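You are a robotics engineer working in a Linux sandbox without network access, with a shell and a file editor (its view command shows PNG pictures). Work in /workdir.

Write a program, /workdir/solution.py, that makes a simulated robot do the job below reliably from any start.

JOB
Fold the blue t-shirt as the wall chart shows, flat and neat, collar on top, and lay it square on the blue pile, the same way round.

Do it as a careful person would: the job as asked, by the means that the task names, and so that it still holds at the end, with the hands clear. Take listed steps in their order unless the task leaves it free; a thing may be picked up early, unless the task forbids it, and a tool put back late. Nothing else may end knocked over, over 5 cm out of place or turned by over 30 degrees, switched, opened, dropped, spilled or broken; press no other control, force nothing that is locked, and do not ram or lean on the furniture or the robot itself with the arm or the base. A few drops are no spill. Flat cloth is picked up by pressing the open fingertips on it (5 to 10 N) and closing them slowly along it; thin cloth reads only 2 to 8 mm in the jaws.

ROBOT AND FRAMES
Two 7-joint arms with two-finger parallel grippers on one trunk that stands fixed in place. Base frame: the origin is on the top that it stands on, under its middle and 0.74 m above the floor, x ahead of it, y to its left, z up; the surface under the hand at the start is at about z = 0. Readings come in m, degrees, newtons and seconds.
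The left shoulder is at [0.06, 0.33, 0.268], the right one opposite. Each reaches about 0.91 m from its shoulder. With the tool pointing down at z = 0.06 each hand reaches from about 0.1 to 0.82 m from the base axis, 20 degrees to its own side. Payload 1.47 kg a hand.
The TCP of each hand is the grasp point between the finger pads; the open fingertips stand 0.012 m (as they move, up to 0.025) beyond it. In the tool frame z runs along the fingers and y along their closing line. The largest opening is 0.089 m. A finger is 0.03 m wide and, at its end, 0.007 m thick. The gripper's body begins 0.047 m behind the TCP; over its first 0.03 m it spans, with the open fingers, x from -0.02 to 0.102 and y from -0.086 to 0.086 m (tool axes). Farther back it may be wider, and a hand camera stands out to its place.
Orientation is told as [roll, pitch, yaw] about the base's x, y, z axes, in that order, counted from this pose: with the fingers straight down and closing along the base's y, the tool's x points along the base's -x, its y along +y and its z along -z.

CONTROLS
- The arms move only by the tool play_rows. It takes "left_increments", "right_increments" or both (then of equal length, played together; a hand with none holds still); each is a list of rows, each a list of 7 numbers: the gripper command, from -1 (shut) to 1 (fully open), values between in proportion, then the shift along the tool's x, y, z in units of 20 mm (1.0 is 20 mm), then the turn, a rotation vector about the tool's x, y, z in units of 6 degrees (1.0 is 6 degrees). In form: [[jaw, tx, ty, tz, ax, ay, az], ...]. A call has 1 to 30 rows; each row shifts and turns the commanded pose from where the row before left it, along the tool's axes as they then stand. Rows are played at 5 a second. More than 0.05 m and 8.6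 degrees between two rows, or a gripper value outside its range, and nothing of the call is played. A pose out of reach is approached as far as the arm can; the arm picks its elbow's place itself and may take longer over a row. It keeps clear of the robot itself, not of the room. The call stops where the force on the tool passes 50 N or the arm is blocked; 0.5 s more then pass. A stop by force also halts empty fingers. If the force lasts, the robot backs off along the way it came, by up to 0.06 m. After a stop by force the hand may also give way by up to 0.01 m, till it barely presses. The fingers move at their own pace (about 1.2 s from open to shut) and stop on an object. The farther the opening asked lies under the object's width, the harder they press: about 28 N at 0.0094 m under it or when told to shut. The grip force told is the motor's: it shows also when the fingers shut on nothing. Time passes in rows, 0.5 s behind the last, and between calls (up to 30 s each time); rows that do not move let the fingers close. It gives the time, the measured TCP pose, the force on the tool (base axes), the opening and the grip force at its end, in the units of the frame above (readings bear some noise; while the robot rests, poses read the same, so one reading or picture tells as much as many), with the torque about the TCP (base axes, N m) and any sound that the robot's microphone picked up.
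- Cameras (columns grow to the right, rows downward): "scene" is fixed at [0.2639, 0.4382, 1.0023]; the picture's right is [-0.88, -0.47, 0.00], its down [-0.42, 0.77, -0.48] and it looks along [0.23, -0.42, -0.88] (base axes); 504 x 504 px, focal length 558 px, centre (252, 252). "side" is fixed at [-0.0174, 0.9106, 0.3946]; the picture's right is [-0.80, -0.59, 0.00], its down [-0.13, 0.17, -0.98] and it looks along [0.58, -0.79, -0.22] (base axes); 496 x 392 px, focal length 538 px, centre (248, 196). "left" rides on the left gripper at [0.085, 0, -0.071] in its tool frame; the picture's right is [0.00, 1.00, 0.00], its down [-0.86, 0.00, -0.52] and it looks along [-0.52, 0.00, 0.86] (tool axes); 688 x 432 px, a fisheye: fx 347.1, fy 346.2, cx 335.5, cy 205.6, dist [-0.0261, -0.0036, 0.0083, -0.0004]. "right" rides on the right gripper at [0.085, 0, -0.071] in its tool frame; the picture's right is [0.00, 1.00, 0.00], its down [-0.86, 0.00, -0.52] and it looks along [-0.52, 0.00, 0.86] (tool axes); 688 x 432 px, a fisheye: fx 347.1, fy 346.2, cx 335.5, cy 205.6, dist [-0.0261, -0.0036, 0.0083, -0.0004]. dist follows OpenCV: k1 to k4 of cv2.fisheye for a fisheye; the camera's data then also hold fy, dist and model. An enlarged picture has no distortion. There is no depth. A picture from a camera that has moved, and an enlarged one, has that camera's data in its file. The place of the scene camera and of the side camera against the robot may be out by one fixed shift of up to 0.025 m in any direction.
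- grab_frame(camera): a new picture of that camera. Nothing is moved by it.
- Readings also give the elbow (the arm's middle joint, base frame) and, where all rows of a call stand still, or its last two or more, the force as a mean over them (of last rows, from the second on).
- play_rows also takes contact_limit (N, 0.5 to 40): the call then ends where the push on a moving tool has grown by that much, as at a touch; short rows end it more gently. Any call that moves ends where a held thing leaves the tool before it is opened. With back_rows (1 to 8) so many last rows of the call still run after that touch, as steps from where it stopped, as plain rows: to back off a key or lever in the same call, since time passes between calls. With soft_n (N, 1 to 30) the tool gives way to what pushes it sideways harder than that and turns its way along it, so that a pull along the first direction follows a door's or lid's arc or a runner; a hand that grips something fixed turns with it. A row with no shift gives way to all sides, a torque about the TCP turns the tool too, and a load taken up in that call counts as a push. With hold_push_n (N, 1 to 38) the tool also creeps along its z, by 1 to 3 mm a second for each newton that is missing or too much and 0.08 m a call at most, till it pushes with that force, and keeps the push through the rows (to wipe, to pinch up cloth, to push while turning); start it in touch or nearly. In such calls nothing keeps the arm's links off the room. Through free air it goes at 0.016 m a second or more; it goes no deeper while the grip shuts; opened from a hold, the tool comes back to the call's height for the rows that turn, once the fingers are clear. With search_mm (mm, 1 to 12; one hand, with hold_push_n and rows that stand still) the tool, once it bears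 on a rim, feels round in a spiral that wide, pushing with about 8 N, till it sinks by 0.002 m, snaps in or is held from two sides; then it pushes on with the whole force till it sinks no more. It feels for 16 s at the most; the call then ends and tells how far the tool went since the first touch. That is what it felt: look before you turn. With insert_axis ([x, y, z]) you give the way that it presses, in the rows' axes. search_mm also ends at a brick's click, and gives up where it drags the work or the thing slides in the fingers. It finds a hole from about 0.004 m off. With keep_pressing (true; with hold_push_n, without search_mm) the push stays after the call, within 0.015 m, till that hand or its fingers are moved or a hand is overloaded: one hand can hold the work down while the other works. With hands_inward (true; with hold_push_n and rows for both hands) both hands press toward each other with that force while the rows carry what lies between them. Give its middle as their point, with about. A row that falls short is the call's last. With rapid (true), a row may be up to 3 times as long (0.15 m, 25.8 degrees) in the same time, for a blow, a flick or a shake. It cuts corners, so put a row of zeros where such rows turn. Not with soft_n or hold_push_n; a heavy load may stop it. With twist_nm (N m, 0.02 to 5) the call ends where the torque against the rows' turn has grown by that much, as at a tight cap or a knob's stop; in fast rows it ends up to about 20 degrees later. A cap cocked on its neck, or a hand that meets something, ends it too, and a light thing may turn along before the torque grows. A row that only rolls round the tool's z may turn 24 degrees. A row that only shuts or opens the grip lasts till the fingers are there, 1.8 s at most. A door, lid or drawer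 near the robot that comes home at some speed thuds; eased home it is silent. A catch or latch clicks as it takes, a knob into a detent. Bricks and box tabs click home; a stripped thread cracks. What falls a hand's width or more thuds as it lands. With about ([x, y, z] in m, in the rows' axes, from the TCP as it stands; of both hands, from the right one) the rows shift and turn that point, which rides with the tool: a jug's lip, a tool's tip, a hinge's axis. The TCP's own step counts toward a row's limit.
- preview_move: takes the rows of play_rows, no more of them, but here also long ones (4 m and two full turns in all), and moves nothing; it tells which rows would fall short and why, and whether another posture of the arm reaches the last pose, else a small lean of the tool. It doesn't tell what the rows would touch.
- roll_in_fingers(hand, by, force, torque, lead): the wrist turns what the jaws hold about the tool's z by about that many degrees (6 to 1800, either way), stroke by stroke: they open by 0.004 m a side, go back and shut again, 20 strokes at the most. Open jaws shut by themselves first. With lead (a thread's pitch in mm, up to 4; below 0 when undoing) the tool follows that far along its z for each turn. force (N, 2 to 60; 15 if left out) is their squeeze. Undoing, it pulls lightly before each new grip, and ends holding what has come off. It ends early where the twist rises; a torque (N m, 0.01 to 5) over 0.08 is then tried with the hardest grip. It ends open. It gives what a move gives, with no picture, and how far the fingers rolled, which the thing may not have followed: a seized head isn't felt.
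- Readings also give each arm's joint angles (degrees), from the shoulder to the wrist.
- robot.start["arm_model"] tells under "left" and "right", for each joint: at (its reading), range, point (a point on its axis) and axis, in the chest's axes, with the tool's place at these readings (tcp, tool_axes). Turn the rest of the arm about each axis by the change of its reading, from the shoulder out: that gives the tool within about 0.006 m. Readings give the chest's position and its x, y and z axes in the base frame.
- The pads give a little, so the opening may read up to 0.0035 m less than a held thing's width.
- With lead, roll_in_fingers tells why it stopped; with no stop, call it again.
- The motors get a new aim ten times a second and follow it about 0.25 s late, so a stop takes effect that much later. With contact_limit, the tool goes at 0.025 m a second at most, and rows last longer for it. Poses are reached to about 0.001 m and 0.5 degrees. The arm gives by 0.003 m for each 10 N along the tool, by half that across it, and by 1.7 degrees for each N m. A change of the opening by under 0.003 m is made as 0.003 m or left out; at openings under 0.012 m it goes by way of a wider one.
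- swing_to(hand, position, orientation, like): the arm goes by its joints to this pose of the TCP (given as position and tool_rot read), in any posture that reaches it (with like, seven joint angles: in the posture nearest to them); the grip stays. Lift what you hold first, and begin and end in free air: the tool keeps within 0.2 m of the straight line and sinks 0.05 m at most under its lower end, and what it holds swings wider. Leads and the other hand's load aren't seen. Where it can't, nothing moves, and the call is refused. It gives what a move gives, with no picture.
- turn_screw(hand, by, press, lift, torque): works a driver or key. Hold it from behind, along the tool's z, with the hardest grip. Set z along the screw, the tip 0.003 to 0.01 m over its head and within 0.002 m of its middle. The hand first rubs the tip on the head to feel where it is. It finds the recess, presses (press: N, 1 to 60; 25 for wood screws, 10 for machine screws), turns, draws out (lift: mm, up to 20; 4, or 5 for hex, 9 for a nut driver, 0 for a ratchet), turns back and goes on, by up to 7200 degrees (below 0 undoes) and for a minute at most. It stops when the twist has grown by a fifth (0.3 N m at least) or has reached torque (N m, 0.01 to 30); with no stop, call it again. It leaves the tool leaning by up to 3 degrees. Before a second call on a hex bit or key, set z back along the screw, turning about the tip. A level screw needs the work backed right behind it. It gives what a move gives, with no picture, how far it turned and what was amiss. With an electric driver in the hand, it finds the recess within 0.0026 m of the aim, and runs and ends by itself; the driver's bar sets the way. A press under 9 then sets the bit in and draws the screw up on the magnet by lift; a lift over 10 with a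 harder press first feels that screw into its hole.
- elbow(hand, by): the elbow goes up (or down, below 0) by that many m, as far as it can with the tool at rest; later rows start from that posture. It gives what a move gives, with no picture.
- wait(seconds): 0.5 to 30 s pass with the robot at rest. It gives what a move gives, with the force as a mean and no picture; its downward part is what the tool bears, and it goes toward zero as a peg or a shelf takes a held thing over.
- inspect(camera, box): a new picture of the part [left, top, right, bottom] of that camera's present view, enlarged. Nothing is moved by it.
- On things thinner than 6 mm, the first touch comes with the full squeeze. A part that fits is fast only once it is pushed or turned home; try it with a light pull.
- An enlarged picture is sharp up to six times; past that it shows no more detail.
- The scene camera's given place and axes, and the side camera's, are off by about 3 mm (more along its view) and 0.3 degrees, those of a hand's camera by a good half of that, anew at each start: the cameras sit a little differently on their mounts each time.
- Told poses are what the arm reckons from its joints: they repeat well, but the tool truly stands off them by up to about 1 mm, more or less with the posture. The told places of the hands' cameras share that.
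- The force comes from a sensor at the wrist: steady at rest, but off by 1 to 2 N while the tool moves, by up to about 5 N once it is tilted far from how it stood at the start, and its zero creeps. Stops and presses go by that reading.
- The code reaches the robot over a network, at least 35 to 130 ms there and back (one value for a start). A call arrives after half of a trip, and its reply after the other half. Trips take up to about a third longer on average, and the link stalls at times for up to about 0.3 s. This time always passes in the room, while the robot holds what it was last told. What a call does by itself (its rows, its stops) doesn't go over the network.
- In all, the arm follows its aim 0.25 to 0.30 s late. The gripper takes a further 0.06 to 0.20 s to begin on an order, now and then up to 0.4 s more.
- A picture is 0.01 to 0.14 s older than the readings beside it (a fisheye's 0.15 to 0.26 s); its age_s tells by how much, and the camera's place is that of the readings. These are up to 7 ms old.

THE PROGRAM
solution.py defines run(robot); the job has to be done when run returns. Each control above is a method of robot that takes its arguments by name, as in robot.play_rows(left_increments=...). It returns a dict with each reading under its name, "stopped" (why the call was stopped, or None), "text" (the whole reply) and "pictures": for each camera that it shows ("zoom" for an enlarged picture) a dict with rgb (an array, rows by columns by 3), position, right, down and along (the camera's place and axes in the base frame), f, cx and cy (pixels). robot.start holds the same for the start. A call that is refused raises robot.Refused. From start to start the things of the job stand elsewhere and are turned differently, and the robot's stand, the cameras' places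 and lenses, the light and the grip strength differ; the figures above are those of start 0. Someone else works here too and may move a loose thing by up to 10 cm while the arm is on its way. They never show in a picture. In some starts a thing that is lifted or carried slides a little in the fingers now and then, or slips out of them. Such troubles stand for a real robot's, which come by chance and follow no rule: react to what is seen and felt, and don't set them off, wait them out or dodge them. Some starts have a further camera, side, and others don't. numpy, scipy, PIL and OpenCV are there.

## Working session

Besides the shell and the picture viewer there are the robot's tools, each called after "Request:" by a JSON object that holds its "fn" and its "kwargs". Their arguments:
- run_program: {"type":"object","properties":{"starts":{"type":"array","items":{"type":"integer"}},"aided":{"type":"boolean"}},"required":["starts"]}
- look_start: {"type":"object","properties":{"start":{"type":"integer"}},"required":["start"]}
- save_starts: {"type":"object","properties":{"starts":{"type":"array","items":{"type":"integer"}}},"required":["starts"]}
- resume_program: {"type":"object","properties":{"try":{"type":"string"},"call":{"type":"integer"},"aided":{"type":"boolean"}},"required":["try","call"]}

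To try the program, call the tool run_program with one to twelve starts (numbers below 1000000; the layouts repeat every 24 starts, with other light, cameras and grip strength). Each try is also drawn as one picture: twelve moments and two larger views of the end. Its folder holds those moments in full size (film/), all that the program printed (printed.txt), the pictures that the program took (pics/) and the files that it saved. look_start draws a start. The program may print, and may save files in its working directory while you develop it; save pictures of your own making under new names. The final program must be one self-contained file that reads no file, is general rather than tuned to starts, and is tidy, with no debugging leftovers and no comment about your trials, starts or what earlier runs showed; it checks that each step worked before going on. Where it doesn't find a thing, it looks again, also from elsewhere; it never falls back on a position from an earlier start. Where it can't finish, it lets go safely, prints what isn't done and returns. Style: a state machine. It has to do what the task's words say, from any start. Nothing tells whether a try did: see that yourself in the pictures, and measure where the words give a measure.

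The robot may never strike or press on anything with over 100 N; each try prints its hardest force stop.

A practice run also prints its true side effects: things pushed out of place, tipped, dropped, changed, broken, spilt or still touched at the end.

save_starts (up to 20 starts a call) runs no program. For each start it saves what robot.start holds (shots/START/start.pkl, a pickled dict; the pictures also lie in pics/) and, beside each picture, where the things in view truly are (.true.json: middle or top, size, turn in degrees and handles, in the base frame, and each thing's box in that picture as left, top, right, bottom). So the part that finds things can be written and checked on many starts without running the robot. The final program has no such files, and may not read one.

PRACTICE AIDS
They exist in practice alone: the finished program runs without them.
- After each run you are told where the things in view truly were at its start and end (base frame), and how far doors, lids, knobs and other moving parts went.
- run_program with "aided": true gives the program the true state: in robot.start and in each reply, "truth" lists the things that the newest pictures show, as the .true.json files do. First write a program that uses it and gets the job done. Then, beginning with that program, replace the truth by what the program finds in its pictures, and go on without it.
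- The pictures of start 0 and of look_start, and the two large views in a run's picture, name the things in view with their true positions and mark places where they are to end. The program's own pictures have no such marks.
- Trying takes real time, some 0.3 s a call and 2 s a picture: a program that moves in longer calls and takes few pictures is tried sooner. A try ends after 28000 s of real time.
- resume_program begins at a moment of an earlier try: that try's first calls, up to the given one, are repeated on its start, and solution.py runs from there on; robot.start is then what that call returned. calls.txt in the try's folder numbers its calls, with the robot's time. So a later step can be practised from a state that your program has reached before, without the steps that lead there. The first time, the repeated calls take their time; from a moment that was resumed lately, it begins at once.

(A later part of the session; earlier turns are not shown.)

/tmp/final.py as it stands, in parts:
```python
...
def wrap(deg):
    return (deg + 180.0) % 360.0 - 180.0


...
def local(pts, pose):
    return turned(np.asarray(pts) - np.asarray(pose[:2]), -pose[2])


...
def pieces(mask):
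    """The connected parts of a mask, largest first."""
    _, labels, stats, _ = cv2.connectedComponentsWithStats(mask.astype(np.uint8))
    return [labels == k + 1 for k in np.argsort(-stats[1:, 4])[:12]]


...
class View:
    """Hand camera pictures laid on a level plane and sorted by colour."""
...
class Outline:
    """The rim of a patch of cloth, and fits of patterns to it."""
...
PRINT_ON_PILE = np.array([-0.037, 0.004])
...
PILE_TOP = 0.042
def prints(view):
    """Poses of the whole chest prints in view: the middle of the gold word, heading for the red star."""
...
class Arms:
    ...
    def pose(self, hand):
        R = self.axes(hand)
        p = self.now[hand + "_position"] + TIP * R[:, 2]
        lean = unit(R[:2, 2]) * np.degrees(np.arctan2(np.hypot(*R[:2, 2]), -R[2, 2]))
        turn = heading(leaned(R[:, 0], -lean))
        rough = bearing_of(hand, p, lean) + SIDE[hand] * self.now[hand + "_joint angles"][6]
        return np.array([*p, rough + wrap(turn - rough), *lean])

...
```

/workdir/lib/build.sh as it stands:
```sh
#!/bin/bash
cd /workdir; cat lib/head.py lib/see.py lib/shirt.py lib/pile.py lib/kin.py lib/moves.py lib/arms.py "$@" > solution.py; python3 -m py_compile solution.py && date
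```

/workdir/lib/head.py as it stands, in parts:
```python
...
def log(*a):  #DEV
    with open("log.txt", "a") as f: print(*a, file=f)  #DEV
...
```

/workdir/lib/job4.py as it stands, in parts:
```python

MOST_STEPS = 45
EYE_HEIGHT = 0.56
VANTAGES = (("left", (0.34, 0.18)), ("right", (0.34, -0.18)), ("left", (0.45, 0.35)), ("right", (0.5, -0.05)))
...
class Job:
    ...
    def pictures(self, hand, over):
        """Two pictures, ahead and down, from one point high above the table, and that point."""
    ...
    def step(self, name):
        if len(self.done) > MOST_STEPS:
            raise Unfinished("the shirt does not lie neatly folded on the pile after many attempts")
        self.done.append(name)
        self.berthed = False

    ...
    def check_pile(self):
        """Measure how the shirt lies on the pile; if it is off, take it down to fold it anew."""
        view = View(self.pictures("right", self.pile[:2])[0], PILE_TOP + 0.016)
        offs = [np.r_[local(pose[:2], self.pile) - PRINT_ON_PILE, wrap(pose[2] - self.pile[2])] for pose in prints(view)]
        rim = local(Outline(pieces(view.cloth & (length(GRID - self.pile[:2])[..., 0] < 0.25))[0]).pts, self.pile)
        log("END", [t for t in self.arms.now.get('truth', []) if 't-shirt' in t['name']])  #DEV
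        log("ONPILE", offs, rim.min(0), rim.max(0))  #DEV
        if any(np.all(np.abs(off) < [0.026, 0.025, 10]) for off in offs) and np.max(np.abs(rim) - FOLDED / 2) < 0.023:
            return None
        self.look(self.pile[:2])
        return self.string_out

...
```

```bash
cd /workdir; cat lib/head.py lib/see.py lib/shirt.py lib/pile.py
```

```text
"""Fold the blue t-shirt as the wall chart shows and lay it on the blue pile.

The hand cameras map the table from above. The shirt is strung out, spread, and laid again by pairs of corners until it lies flat
and face down. Then its sides and sleeves are folded in, its hem is folded up to the collar, and it is turned over onto the pile.
After each step the shirt is looked at anew, and what is seen decides the next state.

Lengths are in metres, angles in degrees. The shirt's own frame has its origin in the middle of the hem and x toward the collar.
"""
import sys, time  #DEV

import cv2
import numpy as np
from scipy import ndimage
from scipy.spatial.transform import Rotation as Rot
np.set_printoptions(precision=3, suppress=True, linewidth=200); T0 = time.time()  #DEV
def log(*a):  #DEV
    with open("log.txt", "a") as f: print(*a, file=f)  #DEV
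def where(name):  #DEV
    f = sys._getframe(2); names = []  #DEV
    while f and f.f_code.co_name != "run" and len(names) < 4: names.append(f.f_code.co_name); f = f.f_back  #DEV
    return "/".join([n for n in names if n not in ("move", "must")][:2][::-1])  #DEV

HANDS = ("left", "right")
SIDE = {"left": 1.0, "right": -1.0}
SHOULDER = {hand: np.array([0.06, 0.33 * SIDE[hand], 0.268]) for hand in HANDS}
BASE_RADIUS, MAST_RADIUS = 0.066, 0.05
OPEN = 0.0888
TIP = 0.025
CAMERA_ON_HAND = np.array([0.085, 0.0, -0.071 - TIP])


def unit(v):
    return np.asarray(v, float) / max(np.linalg.norm(v), 1e-9)


def length(v):
    return np.linalg.norm(v, axis=-1, keepdims=True)


def heading(v):
    return float(np.degrees(np.arctan2(v[1], v[0])))


def toward(deg):
    return np.stack([np.cos(np.radians(deg)), np.sin(np.radians(deg))], -1)


def wrap(deg):
    return (deg + 180.0) % 360.0 - 180.0


def tool_axes(turn, lean):
    return (Rot.from_rotvec([lean[1], -lean[0], 0.0], degrees=True) * Rot.from_euler("z", turn, degrees=True)).as_matrix() @ np.diag([1.0, -1.0, -1.0])


def project(camera, points):
    """Pixels of points in a hand camera's fisheye picture; far outside it for those out of sight."""
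    q = (points - np.asarray(camera["position"])) @ np.array([camera["right"], camera["down"], camera["along"]], float).T
    r = np.hypot(q[..., 0], q[..., 1])
    angle = np.arctan2(r, q[..., 2])
    scale = angle * np.polyval([*camera["dist"][::-1], 1.0], angle**2) / np.maximum(r, 1e-9)
    scale = np.where(angle < 1.0, scale, 1e3)
    return np.stack([camera["cx"] + camera["f"] * q[..., 0] * scale, camera["cy"] + camera["fy"] * q[..., 1] * scale], -1)


CELL = 0.002
ORIGIN = np.array([0.0, -0.55])
CELLS = (430, 650)
GRID = np.moveaxis(np.mgrid[:CELLS[0], :CELLS[1]], 0, -1) * CELL + ORIGIN
FINGER_ROW = 246


def cell(p):
    ij = np.rint((np.asarray(p)[..., :2] - ORIGIN) / CELL).astype(int)
    return np.clip(ij[..., 0], 0, CELLS[0] - 1), np.clip(ij[..., 1], 0, CELLS[1] - 1)


def turned(pts, deg):
    c, s = np.cos(np.radians(deg)), np.sin(np.radians(deg))
    pts = np.asarray(pts, float)
    return np.stack([pts[..., 0] * c - pts[..., 1] * s, pts[..., 0] * s + pts[..., 1] * c], -1)


def placed(pts, pose):
    """Points of a frame (x, y, heading) in the base frame."""
    return turned(pts, pose[2]) + np.asarray(pose[:2])


def local(pts, pose):
    return turned(np.asarray(pts) - np.asarray(pose[:2]), -pose[2])


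def distance_to(mask):
    return cv2.distanceTransform((~mask).astype(np.uint8), cv2.DIST_L2, 5) * CELL


def signed_distance(mask):
    return distance_to(mask) - distance_to(~mask)


def grown(mask, by):
    return distance_to(mask) <= by


def shrunk(mask, by):
    return distance_to(~mask) > by


def pieces(mask):
    """The connected parts of a mask, largest first."""
    _, labels, stats, _ = cv2.connectedComponentsWithStats(mask.astype(np.uint8))
    return [labels == k + 1 for k in np.argsort(-stats[1:, 4])[:12]]


def area(mask):
    return float(mask.sum()) * CELL**2


class View:
    """Hand camera pictures laid on a level plane and sorted by colour."""

    def __init__(self, pictures, z=0.003):
        self.pictures = pictures
        self.rgb = np.zeros((*CELLS, 3), np.float32)
        best = np.zeros(CELLS)
        for c in pictures:
            uv = project(c, np.dstack([GRID, np.full(CELLS, z)])).astype(np.float32)
            room = np.minimum(np.minimum(uv[..., 1] - 2, FINGER_ROW - uv[..., 1]), np.minimum(uv[..., 0], c["rgb"].shape[1] - uv[..., 0]) - 2)
            top = cv2.remap(np.ascontiguousarray(c["rgb"]), uv[..., 0], uv[..., 1], cv2.INTER_LINEAR)
            self.rgb[room > best] = top[room > best]
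            best = np.maximum(best, room)
        self.seen = best > 0
        r, g, b = np.moveaxis(cv2.GaussianBlur(self.rgb, (0, 0), 0.6), -1, 0)
        navy = cv2.morphologyEx(((b > 1.35 * g + 2) & (b > 1.6 * r + 2)).astype(np.uint8), cv2.MORPH_CLOSE, np.ones((3, 3))) > 0
        core = shrunk(navy, 0.006)
        around = distance_to(core)
        warm, green, light = np.log((r + 4) / (b + 4)), np.log((g + 4) / np.sqrt((r + 4) * (b + 4))), np.log(g + 4)
        ring = self.seen & (around > 0.025) & (around < 0.08) & (GRID[..., 0] > 0.12)
        warm, green, light = (v - np.median(v[ring if ring.any() else self.seen]) for v in (warm, green, light))
        self.white = self.rgb.min(-1) > 240
        self.dazzle = self.white[ring].sum() / max(ring.sum(), 1)
        navy &= grown((warm < 0.25 * self.dazzle - 1.0) & (light < 0.25 * self.dazzle - 0.9), 0.005)
        gold = (warm > 0.33) & (green > 0.06 + min(0.2 * self.dazzle, 0.08)) & (light > -0.9) & (around < 0.045)
        self.cloth = ndimage.binary_opening(ndimage.binary_fill_holes(ndimage.binary_closing(navy | gold, iterations=2)))
        self.gold = gold & self.cloth
        self.red = (r > 1.7 * g + 15) & self.cloth
        self.ink = self.cloth & ~navy & shrunk(self.cloth, 0.005) | self.gold
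        warm, green = (cv2.GaussianBlur(v, (0, 0), 1.3) for v in (warm, green))
        glare = np.maximum((self.rgb[..., 0] - 190) / 400, np.clip(0.6 * (light - 0.1), 0, 0.07))
        self.bare = self.seen & (warm > -0.11 - glare) & (warm < 0.28 + 0.25 * self.dazzle) & (np.abs(green) < 0.07 + 0.05 * self.dazzle) & (light > -1.1)

    def before_wall(self):
        """The cells on the near side of the wall's foot, a long straight step from dark to light that shows even where colours wash out."""
        slope = np.stack(np.gradient(cv2.GaussianBlur(np.log(self.rgb[..., 2] + 4), (0, 0), 1.0)), -1)
        steep = shrunk(self.seen, 0.01) & (length(slope)[..., 0] > 0.012)
        pts, slope = GRID[steep], slope[steep] / length(slope[steep])
        ways, marks = toward(np.arange(-90, 91, 0.5)), np.arange(0.3, 0.9, 2 * CELL)
        spans = np.array([np.histogram(pts[slope @ way > 0.96] @ way, marks)[0] for way in ways]) * CELL / 2
        way, mark = np.unravel_index(spans.argmax(), spans.shape)
        return GRID @ ways[way] < (marks[mark] if spans.max() > 0.7 else np.inf)


class Room:
    """Distances to what stands round the work, and the lean that keeps a hand off the tall things."""

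    def __init__(self, views):
        coloured = np.any([view.seen & ~view.white for view in views], 0)
        floor = np.zeros(CELLS, bool)
        for view in views:
            near = length(GRID - view.pictures[-1]["position"][:2])[..., 0] < 0.33
            bare = view.bare & ~(view.white & coloured) & view.before_wall()
            floor |= bare | grown(view.cloth & grown(bare & near, 0.12), 0.014)
        floor = cv2.morphologyEx(floor.astype(np.uint8), cv2.MORPH_CLOSE, np.ones((2, 2))) > 0
        floor = pieces(shrunk(floor, 0.004))[0]
        taken = grown(shrunk(~grown(floor, 0.004), 0.003), 0.003)
        from_base = np.min([length(GRID - SHOULDER[hand][:2])[..., 0] - BASE_RADIUS for hand in HANDS] + [length(GRID)[..., 0] - MAST_RADIUS], 0)
        off_robot = (GRID[..., 0] > 0.08) & (from_base > 0.045)
        tall = np.any([piece for piece in pieces(taken & off_robot) if area(piece) > 0.03 and piece[-1].any()] + [np.zeros(CELLS, bool)], 0)
        inside = np.pad(np.ones(np.subtract(CELLS, 2), bool), 1)
        self.from_tall = signed_distance(tall)
        self.from_loose = signed_distance(taken & ~tall & off_robot | ~inside & (GRID[..., 0] > 0.03))
        self.from_any = np.min([signed_distance(taken | (GRID[..., 0] < 0.03)), from_base, 5 * from_base, self.from_loose - 0.025], 0)
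        slope = np.stack(np.gradient(ndimage.gaussian_filter(self.from_tall, 5), CELL), -1)
        self.shy = -slope * np.clip((0.1 - self.from_tall) * 400, 0, 28)[..., None]
        self.from_low = self.free = None
        self.barred = []

    def put_pile(self, outline):
        """Enter the pile: free is the room for cloth, from_low the room for fingers on the table."""
        from_pile = signed_distance(filled(outline))
        self.free, self.from_low = np.minimum(self.from_any, from_pile), np.minimum(self.from_loose, from_pile)




FLIP = np.array([1, -1])
LENGTH, BODY = 0.436, 0.157
FOLDED = np.array([0.229, 0.189])
HEM, ARMPIT, CUFF, SLEEVE, SEAM = np.array([(0, BODY), (0.255, 0.16), (0.243, 0.196), (0.321, 0.246), (0.393, 0.139)])
HALF = np.array([(0, 0), HEM, ARMPIT, CUFF, SLEEVE, (0.36, 0.195), SEAM, (0.422, 0.066), (LENGTH, 0.052), (0.425, 0.03), (0.421, 0)])
WHOLE = np.vstack([HALF[::-1] * FLIP, HALF[1:]])
WORD = np.array([0.282, 0.0])


def resample(pts, step, closed=False):
    pts = np.vstack([pts, pts[:1]]) if closed else np.asarray(pts)
    s = np.r_[0, np.cumsum(np.linalg.norm(np.diff(pts, axis=0), axis=1))]
    t = np.linspace(0, s[-1], int(s[-1] / step) + 1, endpoint=not closed)
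    return np.stack([np.interp(t, s, pts[:, k]) for k in (0, 1)], -1)


def normals(pts, span):
    """Outward normals of a closed rim that runs anticlockwise."""
    d = np.roll(pts, -span, 0) - np.roll(pts, span, 0)
    return turned(d / (length(d) + 1e-12), -90)


def filled(polygon):
    mask = np.zeros(CELLS, np.uint8)
    cv2.fillPoly(mask, [np.rint((np.asarray(polygon) - ORIGIN) / CELL).astype(np.int32)[:, ::-1]], 1)
    return mask > 0


def rectangle(size):
    return np.array([(-1, -1), (1, -1), (1, 1), (-1, 1)]) * np.asarray(size) / 2


class Pattern:
    """The rim of a flat shape, in its own frame."""

    def __init__(self, polygon):
        self.polygon = np.asarray(polygon, float)[::-1] if cv2.contourArea(np.float32(polygon), True) < 0 else np.asarray(polygon, float)
        self.pts = resample(self.polygon, 0.008, closed=True)
        self.normal = normals(self.pts, 1)
        self.outside = distance_to(filled(self.polygon + [0.2, 0.1]))

    def beyond(self, pts):
        return self.outside[cell(pts + [0.2, 0.1])]


class Outline:
    """The rim of a patch of cloth, and fits of patterns to it."""

    def __init__(self, mask):
        self.mask = mask
        rim = max(cv2.findContours(mask.astype(np.uint8), cv2.RETR_EXTERNAL, cv2.CHAIN_APPROX_NONE)[0], key=len)[:, 0, ::-1]
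        rim = ndimage.gaussian_filter1d(rim * CELL + ORIGIN, 1.0, axis=0, mode="wrap")
        if cv2.contourArea(np.float32(rim), True) < 0:
            rim = rim[::-1]
        self.pts = resample(rim, CELL, closed=True)
        self.normal = normals(self.pts, 4)
        self.pts += self.normal * CELL / 2
        index = np.full(CELLS, -1)
        index[cell(self.pts)] = np.arange(len(self.pts))
        self.nearest = index[tuple(ndimage.distance_transform_edt(index < 0, return_distances=False, return_indices=True))]
        self.area = area(mask)
        self.middle = GRID[mask].mean(0)
        self.inside = GRID[::8, ::8][mask[::8, ::8]]

    def gaps(self, pts, nrm):
        k = self.nearest[cell(pts)]
        return k, np.linalg.norm(self.pts[k] - pts, axis=-1), np.sum(self.normal[k] * nrm, -1)

    def match(self, pattern, poses, slack=0.009):
        """How well each point of a pattern's rim lies on this rim, from 0 to 1."""
        poses = np.asarray(poses)[..., None, :]
        _, d, agree = self.gaps(turned(pattern.pts, poses[..., 2]) + poses[..., :2], turned(pattern.normal, poses[..., 2]))
        return np.clip((agree - 0.6) / 0.3, 0, 1) / (1 + (d / slack) ** 3)

    def score(self, pattern, poses, slack=0.009):
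        poses = np.asarray(poses)
        spill = pattern.beyond(turned(self.inside - poses[..., None, :2], -poses[..., 2:]))
        return self.match(pattern, poses, slack).mean(-1) - np.minimum(spill / 0.03, 1).mean(-1)

    def settle(self, pattern, pose, part=slice(None)):
        """Slide a pattern, or a part of it, from pose onto the rim."""
        pose = np.array(pose, float)
        for reach in (0.025, 0.02, 0.015, 0.012, 0.01, 0.01):
            p, n = placed(pattern.pts[part], pose), turned(pattern.normal[part], pose[2])
            k, d, agree = self.gaps(p, n)
            w = (agree > 0.75) / (1 + (d / reach) ** 2) ** 2
            mid = p.mean(0)
            J = np.column_stack([n, np.sum(turned(p - mid, 90) * n, 1)])
            x = np.linalg.solve(J.T @ (J * w[:, None]) + np.diag([0.1, 0.1, 0.001]), J.T @ (w * np.sum((self.pts[k] - p) * n, 1)))
            pose = np.array([*(mid + turned(pose[:2] - mid, np.degrees(x[2])) + x[:2]), wrap(pose[2] + np.degrees(x[2]))])
        return pose

    def find(self, pattern):
        """Fits of a pattern anywhere on the rim, as score and pose, the best first."""
        p, n = self.pts[::5], self.normal[::5]
        a, m = pattern.pts[::9], pattern.normal[::9]
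        turn = np.degrees(np.arctan2(n[:, 1], n[:, 0])[:, None] - np.arctan2(m[:, 1], m[:, 0])).ravel()
        poses = np.c_[np.repeat(p, len(a), 0) - turned(np.tile(a, (len(p), 1)), turn), turn]
        poses = poses[pattern.beyond(turned(self.middle - poses[:, :2], -poses[:, 2])) == 0]
        poses = poses[np.argsort(-self.score(pattern, poses, 0.016))]
        fits = []
        while len(poses) and len(fits) < 10:
            pose = self.settle(pattern, poses[0])
            fits.append((float(self.score(pattern, pose)), pose))
            poses = poses[(np.abs(wrap(poses[:, 2] - poses[0, 2])) > 12) | (length(poses[:, :2] - poses[0, :2])[:, 0] > 0.05)]
        return sorted(fits, key=lambda fit: -fit[0])


SHIRT = Pattern(WHOLE[1:])


PRINT_ON_PILE = np.array([-0.037, 0.004])
WORD_SLANT = 1.5
PILE_TOP = 0.042


def prints(view):
    """Poses of the whole chest prints in view: the middle of the gold word, heading for the red star."""
    found = []
    for piece in pieces(grown(view.gold, 0.008)):
        word = GRID[piece & view.gold]
        if not 0.0017 < len(word) * CELL**2 < 0.0042:
            continue
        middle = word.mean(0)
        star = GRID[view.red]
        star = star[np.abs(length(star - middle)[:, 0] - 0.042) < 0.016]
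        if len(star) > 30:
            short = np.linalg.eigh(np.cov(word.T))[1][:, 0]
            found.append(np.array([*middle, heading(short * np.sign(short @ (star.mean(0) - middle))) - WORD_SLANT]))
    return found


def find_pile(view, last=None):
    best = None
    for pose in prints(view):
        pose[:2] = placed(-PRINT_ON_PILE, pose)
        inside, around = (filled(placed(rectangle(FOLDED + more), pose)) for more in (-0.03, 0.09))
        score = view.cloth[inside].mean() - view.cloth[around & ~grown(inside, 0.035)].mean()
        if last is not None:
            score += 1 - np.linalg.norm(pose[:2] - last[:2]) / 0.12
        if score > 0.6 and (best is None or score > best[0]):
            best = score, pose
    return last if best is None else best[1]


def shadow_of(pose, eye):
    """The cells of a view from eye that the pile hides."""
    foot = placed(rectangle(FOLDED + 0.026), pose)
    top = eye[:2] + (foot - eye[:2]) * eye[2] / (eye[2] - PILE_TOP)
    return filled(cv2.convexHull(np.vstack([foot, top]).astype(np.float32))[:, 0])
```

```bash
cd /workdir; cat lib/moves.py
```

```text
ANY_SIDE, HEM_SIDES = (0, 90, 180, 270), (0, 180, -30, 30, 150, 210)
HEM_FOLD = 0
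ALL_FOLDS = (1, -1, HEM_FOLD)
CREASE = 0.088
PACKET = np.array([0.208, 0.183])
FOLD_AT = 0.243
SIDE_BITE, HEM_BITE, PACKET_BITE = 0.018, 0.022, 0.032
PACKET_GAP, PACKET_TILT = 0.054, 10.0
HEM_INSET, PACKET_INSET = 0.015, 0.025
TAUT = 0.002
DRAW_LAG = 0.012
IMPOSSIBLE = -0.5


def in_frames(frames, pts):
    """Points (stage, 3) of each of the frames (..., 3) in the base frame."""
    pts = np.asarray(pts, float)
    xy = frames[..., None, :2] + turned(pts[:, :2], frames[..., 2:])
    return np.concatenate([xy, np.broadcast_to(pts[:, 2:], xy.shape[:-1] + (1,))], -1)


def pinch_at(point, inward, z=0.003, gap=GAP):
    """The two stages of a pinch at this point that sweeps the cloth inward."""
    return [(*np.subtract(point, np.multiply(inward, gap / 2)), z), (*point, z)]


def lay_stages(hang, drag=0.04):
    """The way of a hand that lays cloth of this length down along x, ending at the origin."""
    return np.array([(hang + drag + 0.02, 0, hang + 0.02), (0.05, 0, 0.035), (0, 0, 0.012)])


def cover(polygon):
    """Points on the rim of a shape and inside it."""
    rim = resample(np.asarray(polygon, float), 0.035, closed=True)
    return np.vstack([rim, polygon, (rim[::2] + rim.mean(0)) / 2, (3 * rim[1::2] + rim.mean(0)) / 4, rim.mean(0)])


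def overall(must, *wishes):
    """One score from the room that a move leaves and the room left for what is to follow."""
    terms = np.minimum([must, *wishes], 0.03)
    return terms.min(0) + 0.1 * terms.sum(0) - (must < 0.003)


def graspable(room, frames, point, middle):
    """The room left with the left hand pinching at this point of the frames, toward x = middle, and the right one at its mirror image."""
    stages = np.array(pinch_at(point, unit([middle - point[0], -point[1]])))
    left, right = (in_frames(frames, stages * [1, side, 1]) for side in (1, -1))
    return most(pair_paths(room, left, right, frames[..., 2:] + 90 * np.sign(point[1]), sides=HEM_SIDES))


def either_hand(room, a, b, line, lean=UPRIGHT):
    """Ways for the hands along a and b, whichever takes which; line is the heading from b to a."""
    line = line + np.zeros(a.shape[:-1])
    return pair_paths(room, a, b, line, lean) + pair_paths(room, b, a, line + 180, lean)


def side_fold(room, poses, side, starts=((0.02, BODY - SIDE_BITE), (0.31, 0.18)), ends=(0.042, -0.012), tops=(0.016, 0.018)):
    """Ways to take one side of the shirt by hem and sleeve, at starts, and to lay it over as far as ends, at the heights tops."""
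    arcs = []
    for (u, v), end, top in zip(starts, ends, tops):
        rise = 0.35 * (v - end)
        over = [(u, side * (v + share * (end - v)), z) for share, z in ((0.33, 0.003 + rise), (0.67, top + rise), (1, top))]
        arcs.append(in_frames(poses, pinch_at((u, side * v), (0, -side)) + over))
    return either_hand(room, arcs[1], arcs[0], poses[..., 2:])


def scooping(room, poses, arcs, most):
    """The lean along the poses that sets the outer fingers on the table when the inner ones stand on cloth, as far as the wall allows."""
    from_wall = np.min([room.from_tall[cell(arc[..., :1, :])] for arc in arcs], 0)
    return toward(poses[..., 2:]) * ((np.arange(arcs[0].shape[-2]) < 3) * np.clip((from_wall - 0.08) * 400, 0, most))[..., None]


def hem_fold(room, poses, starts=((HEM_BITE, CREASE - HEM_INSET), (HEM_BITE, HEM_INSET - CREASE)), end=(LENGTH, 0.0)):
    """Ways to take the hem by its corners, at starts, and to lay its middle on end."""
    half = (starts[0][1] - starts[1][1]) / 2 + TAUT
    arcs = []
    for (u, v), side in zip(starts, (1, -1)):
        far, to = end[0] - u, end[1] + side * half
        over = [(u + 0.004, v + side * TAUT, 0.022), (u + 0.42 * far, (v + to) / 2, 0.42 * far), (u + 0.58 * far, (v + to) / 2, 0.42 * far),
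                (end[0] - 0.03, to, 0.044), (end[0], to, 0.014)]
        arcs.append(in_frames(poses, pinch_at((u, v), (1, 0), 0.004) + over))
    lean = scooping(room, poses, arcs, 7)
    back = toward(poses[..., 2:]) * np.array([0, 0, 0, 0, 10, 25, 25])[:, None]
    return either_hand(room, *arcs, poses[..., 2:] + 90, lean) + [(paths, spare - 0.003) for paths, spare in either_hand(room, *arcs, poses[..., 2:] + 90, lean + back)]


def turn_over(room, poses, pile, size=PACKET, starts=[(FOLD_AT + PACKET_BITE, side * (CREASE - PACKET_INSET)) for side in (1, -1)]):
    """Ways to lift the folded shirt by its fold, at starts, and to lay it face up on the pile, drawing it a little toward the fold."""
    hang = size[0] + 0.026 - PACKET_BITE
    high = hang + PILE_TOP + 0.035
    rest, drag = -0.083, 0.04
    poses, pile = np.broadcast_arrays(poses, pile)
    arcs = []
    for (u, v), side in zip(starts, (1, -1)):
        wide = v + side * TAUT
        up = pinch_at((u, v), (1, 0), 0.004, PACKET_GAP) + [(u + 0.01, wide, 0.025), (u + 0.55 * hang, wide, 0.7 * hang), (u + 0.75 * hang, wide, high)]
        down = [(rest + hang + drag, -wide, high), (rest + hang + drag - 0.02, -wide, PILE_TOP + hang - 0.01),
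                (rest + drag + 0.03, -wide, PILE_TOP + 0.054), (rest, -wide, PILE_TOP + 0.014)]
        arcs.append(np.concatenate([in_frames(poses, up), in_frames(pile, down)], -2))
    lines = np.where(np.arange(9) < 5, line_of(poses[..., 2:] - 90), line_of(pile[..., 2:] + 90))
    ways = []
    for aside, cap in ((0, AMPLE), (12, 0.002)):
        lean = scooping(room, poses, arcs, PACKET_TILT) + aside * toward(pile[..., 2:] - 90) * (np.arange(9) > 4)[:, None]
        for paths, spare in pair_paths(room, *arcs[::-1], lines, lean):
            askew = np.max([np.abs(q[..., -1, 3] - q[..., 0, 3] - lines[..., -1] + lines[..., 0]) for q in paths.values()], 0)
            ways.append((paths, np.minimum(np.minimum(spare, cap + 0.01 * spare), AMPLE - 0.002 * askew)))
    return ways


def draw_ways(room, pose, targets, grips, way):
    """Ways to slide the cloth from pose to targets by the two points grips of its edge that faces along way."""
    middle = np.array([LENGTH / 2, 0])
    shares, heights = np.array([0, 0, 0.03, 0.5, 0.97, 1]), np.array([0.004, 0.004, 0.014, 0.014, 0.014, 0.01])
    ahead = np.outer([GAP / 2, 0, 0, DRAW_LAG, DRAW_LAG, DRAW_LAG], way)
    turn = pose[2] + shares * wrap(targets[:, 2:] - pose[2])
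    centre = placed(middle, pose) + shares[:, None] * (targets[:, None, :2] + turned(middle, targets[:, 2:]) - placed(middle, pose))
    a, b = (np.dstack([centre + turned(grip + ahead - middle, turn), heights + 0 * turn]) for grip in np.asarray(grips))
    return either_hand(room, a, b, turn + heading(np.subtract(*grips)))


def middle_of(poses):
    return poses[..., :2] + LENGTH / 2 * toward(poses[..., 2])


def merit(ways, enough=0.022):
    """What a step is worth, from the room that its best way leaves: 0 at best."""
    spare = most(ways)
    return np.where(spare < -0.004, IMPOSSIBLE, 0.6 * np.minimum(spare - enough, 0) + 10 * np.minimum(spare - 0.004, 0))


def without(folds, fold):
    return tuple(other for other in folds if other != fold)


def shape_with(folds):
    """The shirt's outline while these folds are still to be made: a side (1 is along its y, -1 against it) or the hem."""
    if not folds:
        return rectangle(PACKET) + [FOLD_AT + PACKET[0] / 2, 0]
    return np.clip(WHOLE, [0, -0.205 if -1 in folds else -CREASE], [LENGTH, 0.205 if 1 in folds else CREASE])


class Hold:
    """The shirt as it hangs from two points of its pattern: x runs down, y toward the left hand's point."""

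    def __init__(self, left, right):
        self.middle, self.across = (left + right) / 2, unit(left - right)
        self.sense = np.sign((np.array([LENGTH / 2, 0]) - self.middle) @ turned(self.across, -90))
        self.down = turned(self.across, -90) * self.sense

    def __call__(self, pts):
        return (pts - self.middle) @ np.array([self.down, self.across]).T

    def laid(self, frames, side):
        """Poses of the pattern once it is laid in the frames, the left hand on this side of their x."""
        origin = frames[..., :2] + turned(self(np.zeros(2)) * [1, side], frames[..., 2])
        return np.concatenate([origin, wrap(frames[..., 2:] + heading([self.down[0], side * self.across[0]]))], -1)

    def frames(self, poses, side):
        """The frames in which to lay the shirt for its pattern to get these poses."""
        own = self.laid(np.zeros(3), side)
        turn = poses[..., 2] - own[2]
        return np.concatenate([poses[..., :2] - turned(own[:2], turn), turn[..., None]], -1)


def leading_edges(folds):
    """The ways that the shirt can be drawn, each with the two points of its rim that it is taken by."""
    if not folds:
        return [((-1, 0), [(FOLD_AT, side * (CREASE - PACKET_INSET)) for side in (1, -1)]),
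                *(((0, side), [(FOLD_AT + u, side * CREASE) for u in (0.17, 0.022)]) for side in (1, -1))]
    wide = {side: BODY if side in folds else CREASE for side in (1, -1)}
    return [((-1, 0), [(0, side * (wide[side] - HEM_INSET)) for side in (1, -1)]),
            ((1, 0), [(0.41, side * min(wide[side] - HEM_INSET, 0.11)) for side in (1, -1)]),
            *(((0, side), [(0.31, side * 0.2) if side in folds else (0.35, side * CREASE), (0.02, side * wide[side])]) for side in (1, -1))]


class Table:
    """Where cloth can lie, and the berths: poses from which the shirt can be folded and turned onto the pile.

    berths holds, for each set of folds still to be made, poses and their worth, the best first. The worth is 0 at best and falls
    with every tight move and every draw on the way to the pile.
    """

    def __init__(self, room, pile):
        self.room, self.pile = room, pile
        room.put_pile(placed(rectangle(FOLDED + 0.015), pile))
        self.home = np.array([0.36, 0.05])
        self.berths, self.berth_holds = {}, {}
        for folds in ((), (HEM_FOLD,), (1, HEM_FOLD), (-1, HEM_FOLD), ALL_FOLDS):
            reached = [(hand, (u, 0), 0.7) for hand in HANDS for u in (shape_with(folds)[:, 0].min(), 0.31)]
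            poses, _ = self.spots(shape_with(folds), np.arange(60, 301, 10.0), reached, keep=50)
            worth = np.concatenate([self.worth(part, folds) for part in np.array_split(poses, 1 + len(poses) // 200)])
            order = np.argsort(-worth)
            kept = np.r_[order[:200], order[200::4]]
            poses, worth, holds = poses[kept], worth[kept], self.holds(poses[kept], folds)
            for _ in range(3):
                self.berths[folds], self.berth_holds[folds] = (poses, worth), holds
                worth = np.maximum(worth, (self.draws(poses, folds).max(-1) + holds).max(0))
            best = np.argsort(-worth)
            self.berths[folds], self.berth_holds[folds] = (poses[best], worth[best]), holds[:, best]
            log("BERTHS", folds, len(poses), *[f"{poses[k]} {worth[k]:.3f} |" for k in best[[0, 20, -1]]])  #DEV
        self.home = middle_of(self.berths[ALL_FOLDS][0][0])

    def snug(self, poses, folds):
        fit = self.fit(shape_with(folds), poses)
        return 1.5 * (np.minimum(fit, 0.01) - 0.01) + 0.1 * (fit - 0.03)

    def worth(self, poses, folds):
        """What these poses are worth if the next fold, or the turn onto the pile, is made in them."""
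        if not folds:
            return merit(turn_over(self.room, poses, self.pile)) + self.snug(poses, folds)
        merits = []
        for fold in without(folds, HEM_FOLD) or folds:
            merits.append(merit(side_fold(self.room, poses, fold) if fold != HEM_FOLD else hem_fold(self.room, poses)))
            if (possible := merits[-1] > IMPOSSIBLE).any():
                merits[-1][possible] += self.prospect(poses[possible], without(folds, fold))
        return np.max(merits, 0) + self.snug(poses, folds)

    def prospect(self, poses, folds):
        """What these poses are worth if the shirt may first be drawn elsewhere."""
        return np.maximum(self.worth(poses, folds), (self.draws(poses, folds).max(-1) + self.holds(poses, folds)).max(0))

    def holds(self, poses, folds):
        """The merit of taking the shirt in these poses by each of its leading edges."""
        merits = []
        for way, points in leading_edges(folds):
            a, b = (in_frames(poses, pinch_at(point - np.multiply(way, HEM_BITE), np.negative(way))) for point in points)
            merits.append(merit(either_hand(self.room, a, b, poses[:, 2:] + heading(np.subtract(*points))), 0.008))
        return np.array(merits)

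    def draws(self, poses, folds, leeway=0.0):
        """The worth of drawing the shirt by each leading edge from each of the poses to each berth. No part may be pushed by over leeway."""
        (berths, worth), shape = self.berths[folds], shape_with(folds)
        corners = np.c_[(shape.min(0) + shape.max(0)) / 2 + rectangle(np.ptp(shape, axis=0)), np.zeros(4)]
        moves = turned(in_frames(berths, corners)[..., :2] - in_frames(poses, corners)[:, None, :, :2], -poses[:, 2, None, None])
        far, turn = length(moves)[..., 0], np.abs(wrap(berths[:, 2] - poses[:, 2:]))
        left = worth + self.snug(berths, folds) - (0.012 if folds else 0.02) - 0.03 * far.mean(-1) - 2e-4 * turn
        left -= (turn > 42 + 400 * leeway) | (far.max(-1) < 0.03)
        worths = []
        for (way, _), holds in zip(leading_edges(folds), self.berth_holds[folds]):
            pushed = np.maximum(0.5 * far - 0.008 - moves @ way, 0).max(-1)
            worths.append(left + holds - 0.005 * (way[0] > 0) - pushed - (pushed > leeway))
        return np.array(worths)

    def fit(self, shape, frames):
        """The room that a shape has in each of the frames, less a little for lying far from the best berth."""
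        off = length(frames[..., :2] + turned(np.mean(shape, 0), frames[..., 2]) - self.home)[..., 0]
        return np.minimum(self.room.free[cell(frames[..., None, :2] + turned(cover(shape), frames[..., 2:]))].min(-1), 0.03) - 0.1 * np.maximum(off - 0.12, 0)

    def spots(self, shape, headings, reached, keep=10):
        """For each heading the frames in which a shape has most room, and that room.

        reached lists hands, the points of the frame that they have to get to, and how far they may stretch for it.
        """
        xy = GRID[::10, ::10][self.room.free[::10, ::10] > 0]
        frames = np.concatenate([np.broadcast_to(xy, (len(headings), *xy.shape)), np.broadcast_to(np.reshape(headings, (-1, 1, 1)), (len(headings), len(xy), 1))], -1)
        fit = rank = np.array([self.fit(shape, row) for row in frames])
        for hand, point, far in reached:
            p = frames[..., :2] + turned(point, frames[..., 2])
            d = length(p - SHOULDER[hand][:2])[..., 0]
            rank = np.min([rank, 0.5 * (far - d), d - 0.12, length(p)[..., 0] - 0.07, self.room.from_tall[cell(p)] - 0.025], 0)
        rank = rank - 0.03 * length(frames[..., :2] + turned(np.mean(shape, 0), frames[..., 2]) - self.home)[..., 0]
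        best = np.arange(len(headings))[:, None], np.argsort(-rank, 1)[:, :keep]
        good = rank[best] > rank.max() - 0.07
        return frames[best][good], fit[best][good]
```

```bash
cd /workdir; ls runs | tail -30 | tr '\n' ' '; echo; python3 - <<'E'
import glob,re
for f in sorted(glob.glob('runs/*/log.txt'))+sorted(glob.glob('runs/*/*/log.txt')):
    L=open(f).read().split('\n')
    for i,l in enumerate(L):
        if l.startswith('TURN'):
            ws=[];on=''
            for m in L[i+1:i+30]:
                if 'take' in m and m.startswith('#') and 'poise' not in m:
                    w=re.findall(r' w([\d.]+)',m)
                    if len(w)==2 and min(map(float,w))<15: ws.append(w)
                if m.startswith('ONPILE'): on=m[7:140];break
                if m.startswith('TURN'):break
            print(f.split('/')[1][-16:],ws,on.replace('array',''))
E
```

```text
020_start81 020_start83 020_start85 020_start88 020_start91 020_start94 021_start100 021_start104 021_start106 021_start107 021_start111 021_start112 021_start113 021_start116 021_start117 021_start121 021_start136 021_start97 022_start1000 022_start1001 022_start1002 022_start1003 022_start1004 022_start1005 022_start1006 022_start1007 022_start1008 022_start1009 022_start1010 022_start1011 
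011_start12 [] 
011_start12 [] 
011_start13 [] 
011_start17 [] 
011_start18 [] 
011_start18 [] 
011_start3 [] 
011_start5 [] 
012_start18 [] 
013_start18 [] 
014_start18 [] 
016_start24 [] 
016_start29 [['5.2', '6.8']] [([ 0.009, -0.008, -4.262])] [-0.103 -0.113] [0.126 0.099]
016_start29 [['6.4', '10.8']] 
016_start33 [['6.7', '6.0']] 
016_start34 [['4.9', '6.1']] [([-0.004, -0.024, -5.884])] [-0.112 -0.122] [0.125 0.11 ]
016_start34 [['4.9', '6.8']] [([-0.02 ,  0.006, -0.616])] [-0.115 -0.091] [0.125 0.141]
016_start34 [['4.6', '8.4']] [([-0.022,  0.001,  0.099])] [-0.111 -0.1  ] [0.124 0.146]
016_start43 [['6.5', '6.8']] [([-0.001, -0.013, -5.869])] [-0.107 -0.109] [0.13  0.091]
016_start43 [] 
018_start49 [['7.1', '6.8']] [([ 0.003, -0.001, -1.724])] [-0.117 -0.087] [0.101 0.103]
018_start53 [['5.2', '5.9']] [([0.011, 0.002, 1.136])] [-0.113 -0.104] [0.115 0.097]
018_start55 [['2.3', '3.6']] [([ 0.003, -0.001,  1.685])] [-0.115 -0.121] [0.118 0.12 ]
018_start56 [['8.0', '6.7']] [([-0.013,  0.007,  9.703])] [-0.126 -0.096] [0.105 0.097]
018_start57 [['4.1', '2.9']] [([ 0.002, -0.012,  4.486])] [-0.108 -0.13 ] [0.127 0.123]
020_start72 [['8.1', '7.5']] [([-0.009,  0.008,  3.251])] [-0.121 -0.089] [0.106 0.094]
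020_start74 [['7.2', '7.2']] [([-0.006, -0.007, -2.618])] [-0.116 -0.106] [0.099 0.088]
020_start75 [['7.5', '6.8']] [([-0.001, -0.016, -1.9  ])] [-0.119 -0.088] [0.109 0.096]
020_start78 [['7.5', '7.5']] [([-0.018,  0.01 , -6.141])] [-0.126 -0.094] [0.107 0.1  ]
020_start81 [['7.2', '6.7']] [([-0.003,  0.002, -0.645])] [-0.113 -0.091] [0.107 0.096]
020_start85 [['7.5', '8.1']] [([-0.008, -0.001,  1.337])] [-0.121 -0.094] [0.104 0.097]
020_start91 [['7.2', '8.1']] [([-0.027, -0.003,  1.744])] [-0.129 -0.097] [0.109 0.092]
020_start94 [['7.7', '7.7']] [([ 0.001, -0.006,  5.983])] [-0.117 -0.096] [0.104 0.109]
021_start100 [['8.5', '7.9']] [([-0.013,  0.009,  1.903])] [-0.123 -0.09 ] [0.105 0.103]
021_start104 [['5.6', '7.1']] [([-0.001, -0.004, -1.72 ])] [-0.112 -0.111] [0.111 0.087]
021_start107 [['6.4', '7.2']] [([ 0.003, -0.017, -6.45 ])] [-0.115 -0.11 ] [0.104 0.087]
021_start111 [['7.9', '8.9']] [([-0.004, -0.02 ,  0.433])] [-0.118 -0.094] [0.106 0.086]
021_start112 [['7.1', '8.8']] [([-0.007, -0.008, -4.628])] [-0.12  -0.106] [0.101 0.089]
021_start113 [['7.7', '8.8']] [([-0.007, -0.007, -3.911])] [-0.12  -0.096] [0.107 0.098]
021_start116 [['8.2', '8.8']] [([-0.002, -0.001, -3.72 ])] [-0.111 -0.095] [0.107 0.098]
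021_start117 [['7.9', '7.9']] [([-0.006, -0.011,  3.988])] [-0.112 -0.099] [0.103 0.086]
021_start136 [['8.1', '8.1']] [([-0.008,  0.009,  0.184])] [-0.115 -0.085] [0.105 0.093]
022_start1000 [['8.4', '8.1']] [([ 0.003, -0.002, -3.893])] [-0.113 -0.093] [0.106 0.09 ]
022_start1001 [['7.6', '8.0']] [([-0.001, -0.014, -1.443])] [-0.11  -0.094] [0.108 0.097]
022_start1002 [['8.4', '7.9']] [([-0.003, -0.014, -3.662])] [-0.115 -0.099] [0.106 0.091]
022_start1003 [['7.3', '7.3']] [([-0.006,  0.001, -7.959])] [-0.114 -0.086] [0.106 0.091]
022_start1004 [['7.1', '8.2']] [([ 0.006,  0.005, -4.479])] [-0.106 -0.085] [0.104 0.103]
022_start1005 [['8.6', '8.2']] [([-0.008,  0.006,  1.977])] [-0.113 -0.087] [0.104 0.105]
022_start1006 [['7.2', '7.2']] [([ 0.007, -0.011,  0.832])] [-0.11  -0.095] [0.106 0.099]
022_start1007 [['4.8', '7.7'], ['54.1', '7.7'], ['54.1', '7.7'], ['6.7', '7.7']] [([ 0.01 , -0.012,  1.05 ])] [-0.107 -0.113] [0.118 0.092]
022_start1008 [['8.8', '8.0']] [([ 0.001, -0.004, -2.839])] [-0.113 -0.097] [0.104 0.086]
022_start1009 [['8.0', '7.2']] [([0.009, 0.001, 2.172])] [-0.109 -0.095] [0.115 0.103]
022_start1011 [['6.7', '7.6']] [([-0.005, -0.009, -1.712])] [-0.112 -0.102] [0.104 0.103]
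```

```bash
cd /workdir; for f in runs/02[012]_*/log.txt; do echo -n "$(basename $(dirname $f)):$(grep -c '^MISHAP' $f)/$(grep -cE '^(STRING|RELAY|FOLD|DRAW|TURN)' $f)/$(grep -c '^ONPILE' $f) "; done; echo; cat lib/tidy.py; cat t6.py; cat e.py
```

```text
020_start72:0/14/1 020_start73:1/19/0 020_start74:1/15/1 020_start75:0/11/1 020_start78:0/17/1 020_start80:0/23/0 020_start81:0/16/1 020_start83:0/23/0 020_start85:0/11/1 020_start88:1/22/0 020_start91:0/17/1 020_start94:0/17/1 021_start100:0/11/1 021_start104:1/22/1 021_start106:0/38/0 021_start107:0/15/1 021_start111:0/12/1 021_start112:0/14/1 021_start113:1/10/1 021_start116:0/10/1 021_start117:0/17/1 021_start121:2/35/0 021_start136:0/9/1 021_start97:2/36/0 022_start1000:0/19/1 022_start1001:0/9/1 022_start1002:0/11/1 022_start1003:0/10/1 022_start1004:0/10/1 022_start1005:0/12/1 022_start1006:0/9/1 022_start1007:1/13/1 022_start1008:0/12/1 022_start1009:1/16/1 022_start1010:22/23/0 022_start1011:1/16/1 
import re,sys
s=''.join(l for l in open('/workdir/solution.py') if not l.rstrip().endswith('#DEV'))
s=re.sub(r'\n{4,}','\n\n\n',s); s=re.sub(r'\n{3,}(    def )',r'\n\n\1',s); s=s.rstrip()+'\n'
open(sys.argv[1],'w').write(s)
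import sys,os,time
from lib.mock import *
from lib.dev import *
def test(n):
    P=program(); S={}
    look=P.Job.look
    def mylook(self,over,*a):
        f1=sys._getframe(1); f2=f1.f_back; last=self.done[-1]; name=f1.f_code.co_name; S['ink']=None
        if name=='lay':
            fr=f1.f_locals['frame']
            if last=='string': poly=placed([(-0.02,-0.02),(0.25,-0.07),(0.44,-0.03),(0.46,0.0),(0.25,0.07),(-0.02,0.02)],fr)
            elif last=='spread':
                h=Hold(np.array([0.02,0.14]),np.array([0.32,-0.225])); q=h(resample(WHOLE,0.01))
                if h(np.array([[LENGTH,0]]))[0,0]<0: q[:,0]*=-1
                q[:,0]=np.maximum(q[:,0],-0.01); poly=placed(q*[1,1 if n%2 else -1],fr)
            else:
                pose,up=f2.f_locals['expected']; pose=pose+[.005,-.004,1.5]
                poly=placed(shape_with(ALL_FOLDS) if last=='hem' else np.minimum(WHOLE,[0.33,1]) if last=='top' else WHOLE,pose)
                if up: S['ink']=pose
        elif name in('fold_side','draw','fold_hem'):
            e=np.random.randn(3)*[.005,.005,2]*(1 if name=='draw' else .3); c=shape_with(self.folds).mean(0); poly=placed(turned(shape_with(self.folds)-c,e[2])+c+e[:2],self.pose)
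        else: poly=S.get('poly')
        S['poly']=poly
        look(self,over,*a)
        if S['ink'] is not None: self.view.gold=filled(placed(rectangle([.05,.09])+WORD,S['ink']))
    P.Job.look=mylook; P.Job.follow_pile=lambda self,p:None
    fp=P.find_pile; true=find_pile(View(survey(n)[:2],0.04)); P.find_pile=lambda v,l=None:true.copy()
    if os.path.exists('log.txt'): os.remove('log.txt')
    t=time.time(); M=Mock(n,lambda M:S['poly'])
    try: P.run(M)
    except Exception: pass
    print('=====',n,round(time.time()-t),'s',round(M.t),'sim')
    L=[l for l in open('log.txt') if not l.startswith(('#','LOOK','END'))]
    if len(sys.argv)==2: print(''.join(re.sub(' +',' ',l)[:200].rstrip()+'\n' for l in L[:70]))
    else:
        out=[]
        for l in L:
            w=l.split(); g=re.findall(r'\[[^\]]*\]',l)
            if not w: continue
            if w[0]=='STRING': out.append('str')
            elif w[0]=='RELAY': out.append(w[1]+(g[2] if w[1][-1]=='*' else ''))
            elif w[0]=='FOLD': out.append(' '.join(w[1:4 if w[1]=='side' else 2]))
            elif w[0] in('DRAW','SHIFT'): out.append(l.strip())
            elif w[0] in('TURN','UNFINISHED','ONPILE'): out.append(w[0])
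            elif w[0] in('Traceback',): out.append(''.join(L[-5:]))
        print(re.sub(' +',' ',' | '.join(out[:22])).replace(' 0.',' .').replace('-0.','-.').replace('[0.','[.'),flush=True)
d=f'/tmp/mock{os.getpid()}'; os.makedirs(d,exist_ok=True); os.chdir(d)
for n in sys.argv[1:]: test(int(n))
from lib.runs import *
# e.py RUN out : the last two pictures of each try, laid on the pile's top
ims=[]; S=0.16; N=330
for d in sorted(glob.glob(f'runs/{sys.argv[1]}_start*')):
    run=d[5:]; P=pics(run)
    if 'Not done' in open(d+'/printed.txt').read(): continue
    pile=find_pile(View([load(f) for c,f in P[-4:-2]],PILE_TOP-.002))
    g=np.moveaxis(np.mgrid[S:-S:N*1j,S:-S:N*1j],0,-1); Q=np.dstack([placed(g,pile),np.full((N,N),.055)])
    im=np.zeros((N,N,3),np.float32); best=np.zeros((N,N))
    for c,f in P[-2:]:
        cam=load(f); uv=project(cam,Q).astype(np.float32); room=np.minimum(uv[...,1]-2,FINGER_ROW-uv[...,1])
        t=cv2.remap(cam['rgb'],uv[...,0],uv[...,1],cv2.INTER_CUBIC); im[room>best]=t[room>best]; best=np.maximum(best,room)
    o=np.ascontiguousarray(np.clip(bright(im,0.55)*1.25,0,255).astype(np.uint8)[...,::-1])
    cv2.polylines(o,[np.rint((S-rectangle([.229,.189]))/(2*S)*N).astype(np.int32)[:,::-1].copy()],True,(255,255,255),1)
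    cv2.putText(o,run[9:],(3,14),0,0.5,(0,0,255),1); ims.append(o)
mont(ims,f'v/{sys.argv[2]}.png',4,N)
```

```bash
cd /workdir; python3 - <<'E'
p='lib/job4.py'; s=open(p).read()
s=s.replace("MOST_STEPS = 45\n","MOST_STEPS, MOST_MISHAPS = 60, 8\n")
s=s.replace("""        if len(self.done) > MOST_STEPS:
""","""        if len(self.done) > MOST_STEPS or self.done.count("recover") >= MOST_MISHAPS:
""")
old=s[s.index('        view = View(self.pictures("right", self.pile[:2])[0], PILE_TOP + 0.016)'):s.index('        rim = local(Outline(pieces(view.cloth & (length')]
new='''        view = View(self.pictures("right", self.pile[:2])[0], STACK_TOP)
        found = prints(view) or prints(View(self.pictures("left", self.pile[:2])[0], STACK_TOP))
        offs = [np.r_[local(pose[:2], self.pile) - PRINT_ON_PILE, wrap(pose[2] - self.pile[2])] for pose in found]
'''
s=s.replace(old,new)
open(p,'w').write(s)
p='lib/pile.py'; s=open(p).read()
s=s.replace("PILE_TOP = 0.042\n","PILE_TOP, STACK_TOP = 0.042, 0.058\n")
open(p,'w').write(s)
E
bash lib/build.sh lib/job4.py; export OMP_NUM_THREADS=1; (timeout 500 python3 t6.py 10 5 > /tmp/m1.txt 2>&1 & timeout 500 python3 t6.py 16 12 > /tmp/m2.txt 2>&1; wait); cat /tmp/m1.txt /tmp/m2.txt; python3 lib/tidy.py /tmp/final.py; wc /tmp/final.py; python3 -m pyflakes /tmp/final.py; grep -n "log(\|DEV\|sys\.\|time\.\|truth\|open(" /tmp/final.py
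```

```text
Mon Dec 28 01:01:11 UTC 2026
===== 10 39 s 320 sim
str | spread | top | hem*[ .563 .1 150.095] | side 1 -.032 | DRAW (0, 1) [ .582 .08 150.553] [ .54 -.01 150. ] -.041 | side -1 -.017 | hem | TURN | ONPILE
===== 5 55 s 303 sim
str | spread | top | hem*[ .56 .11 180.016] | side 1 .005 | side -1 .005 | hem | TURN | ONPILE
===== 16 32 s 328 sim
str | spread | top | hem*[ .425 .217 220.2 ] | side 1 -.175 | DRAW (0, 1) [ .448 .22 -139.496] [ .44 .17 220. ] -.174 | side -1 -.087 | hem | TURN | ONPILE
===== 12 48 s 333 sim
str | spread | top | hem*[ .561 .187 189.977] | side -1 -.006 | DRAW (0, -1) [ .589 .182 -169.942] [ .56 .21 190. ] -.015 | side 1 .009 | hem | TURN | ONPILE
 1448 10006 77427 /tmp/final.py
129:        warm, green, light = np.log((r + 4) / (b + 4)), np.log((g + 4) / np.sqrt((r + 4) * (b + 4))), np.log(g + 4)
146:        slope = np.stack(np.gradient(cv2.GaussianBlur(np.log(self.rgb[..., 2] + 4), (0, 0), 1.0)), -1)
python3.13: No module named pyflakes
```

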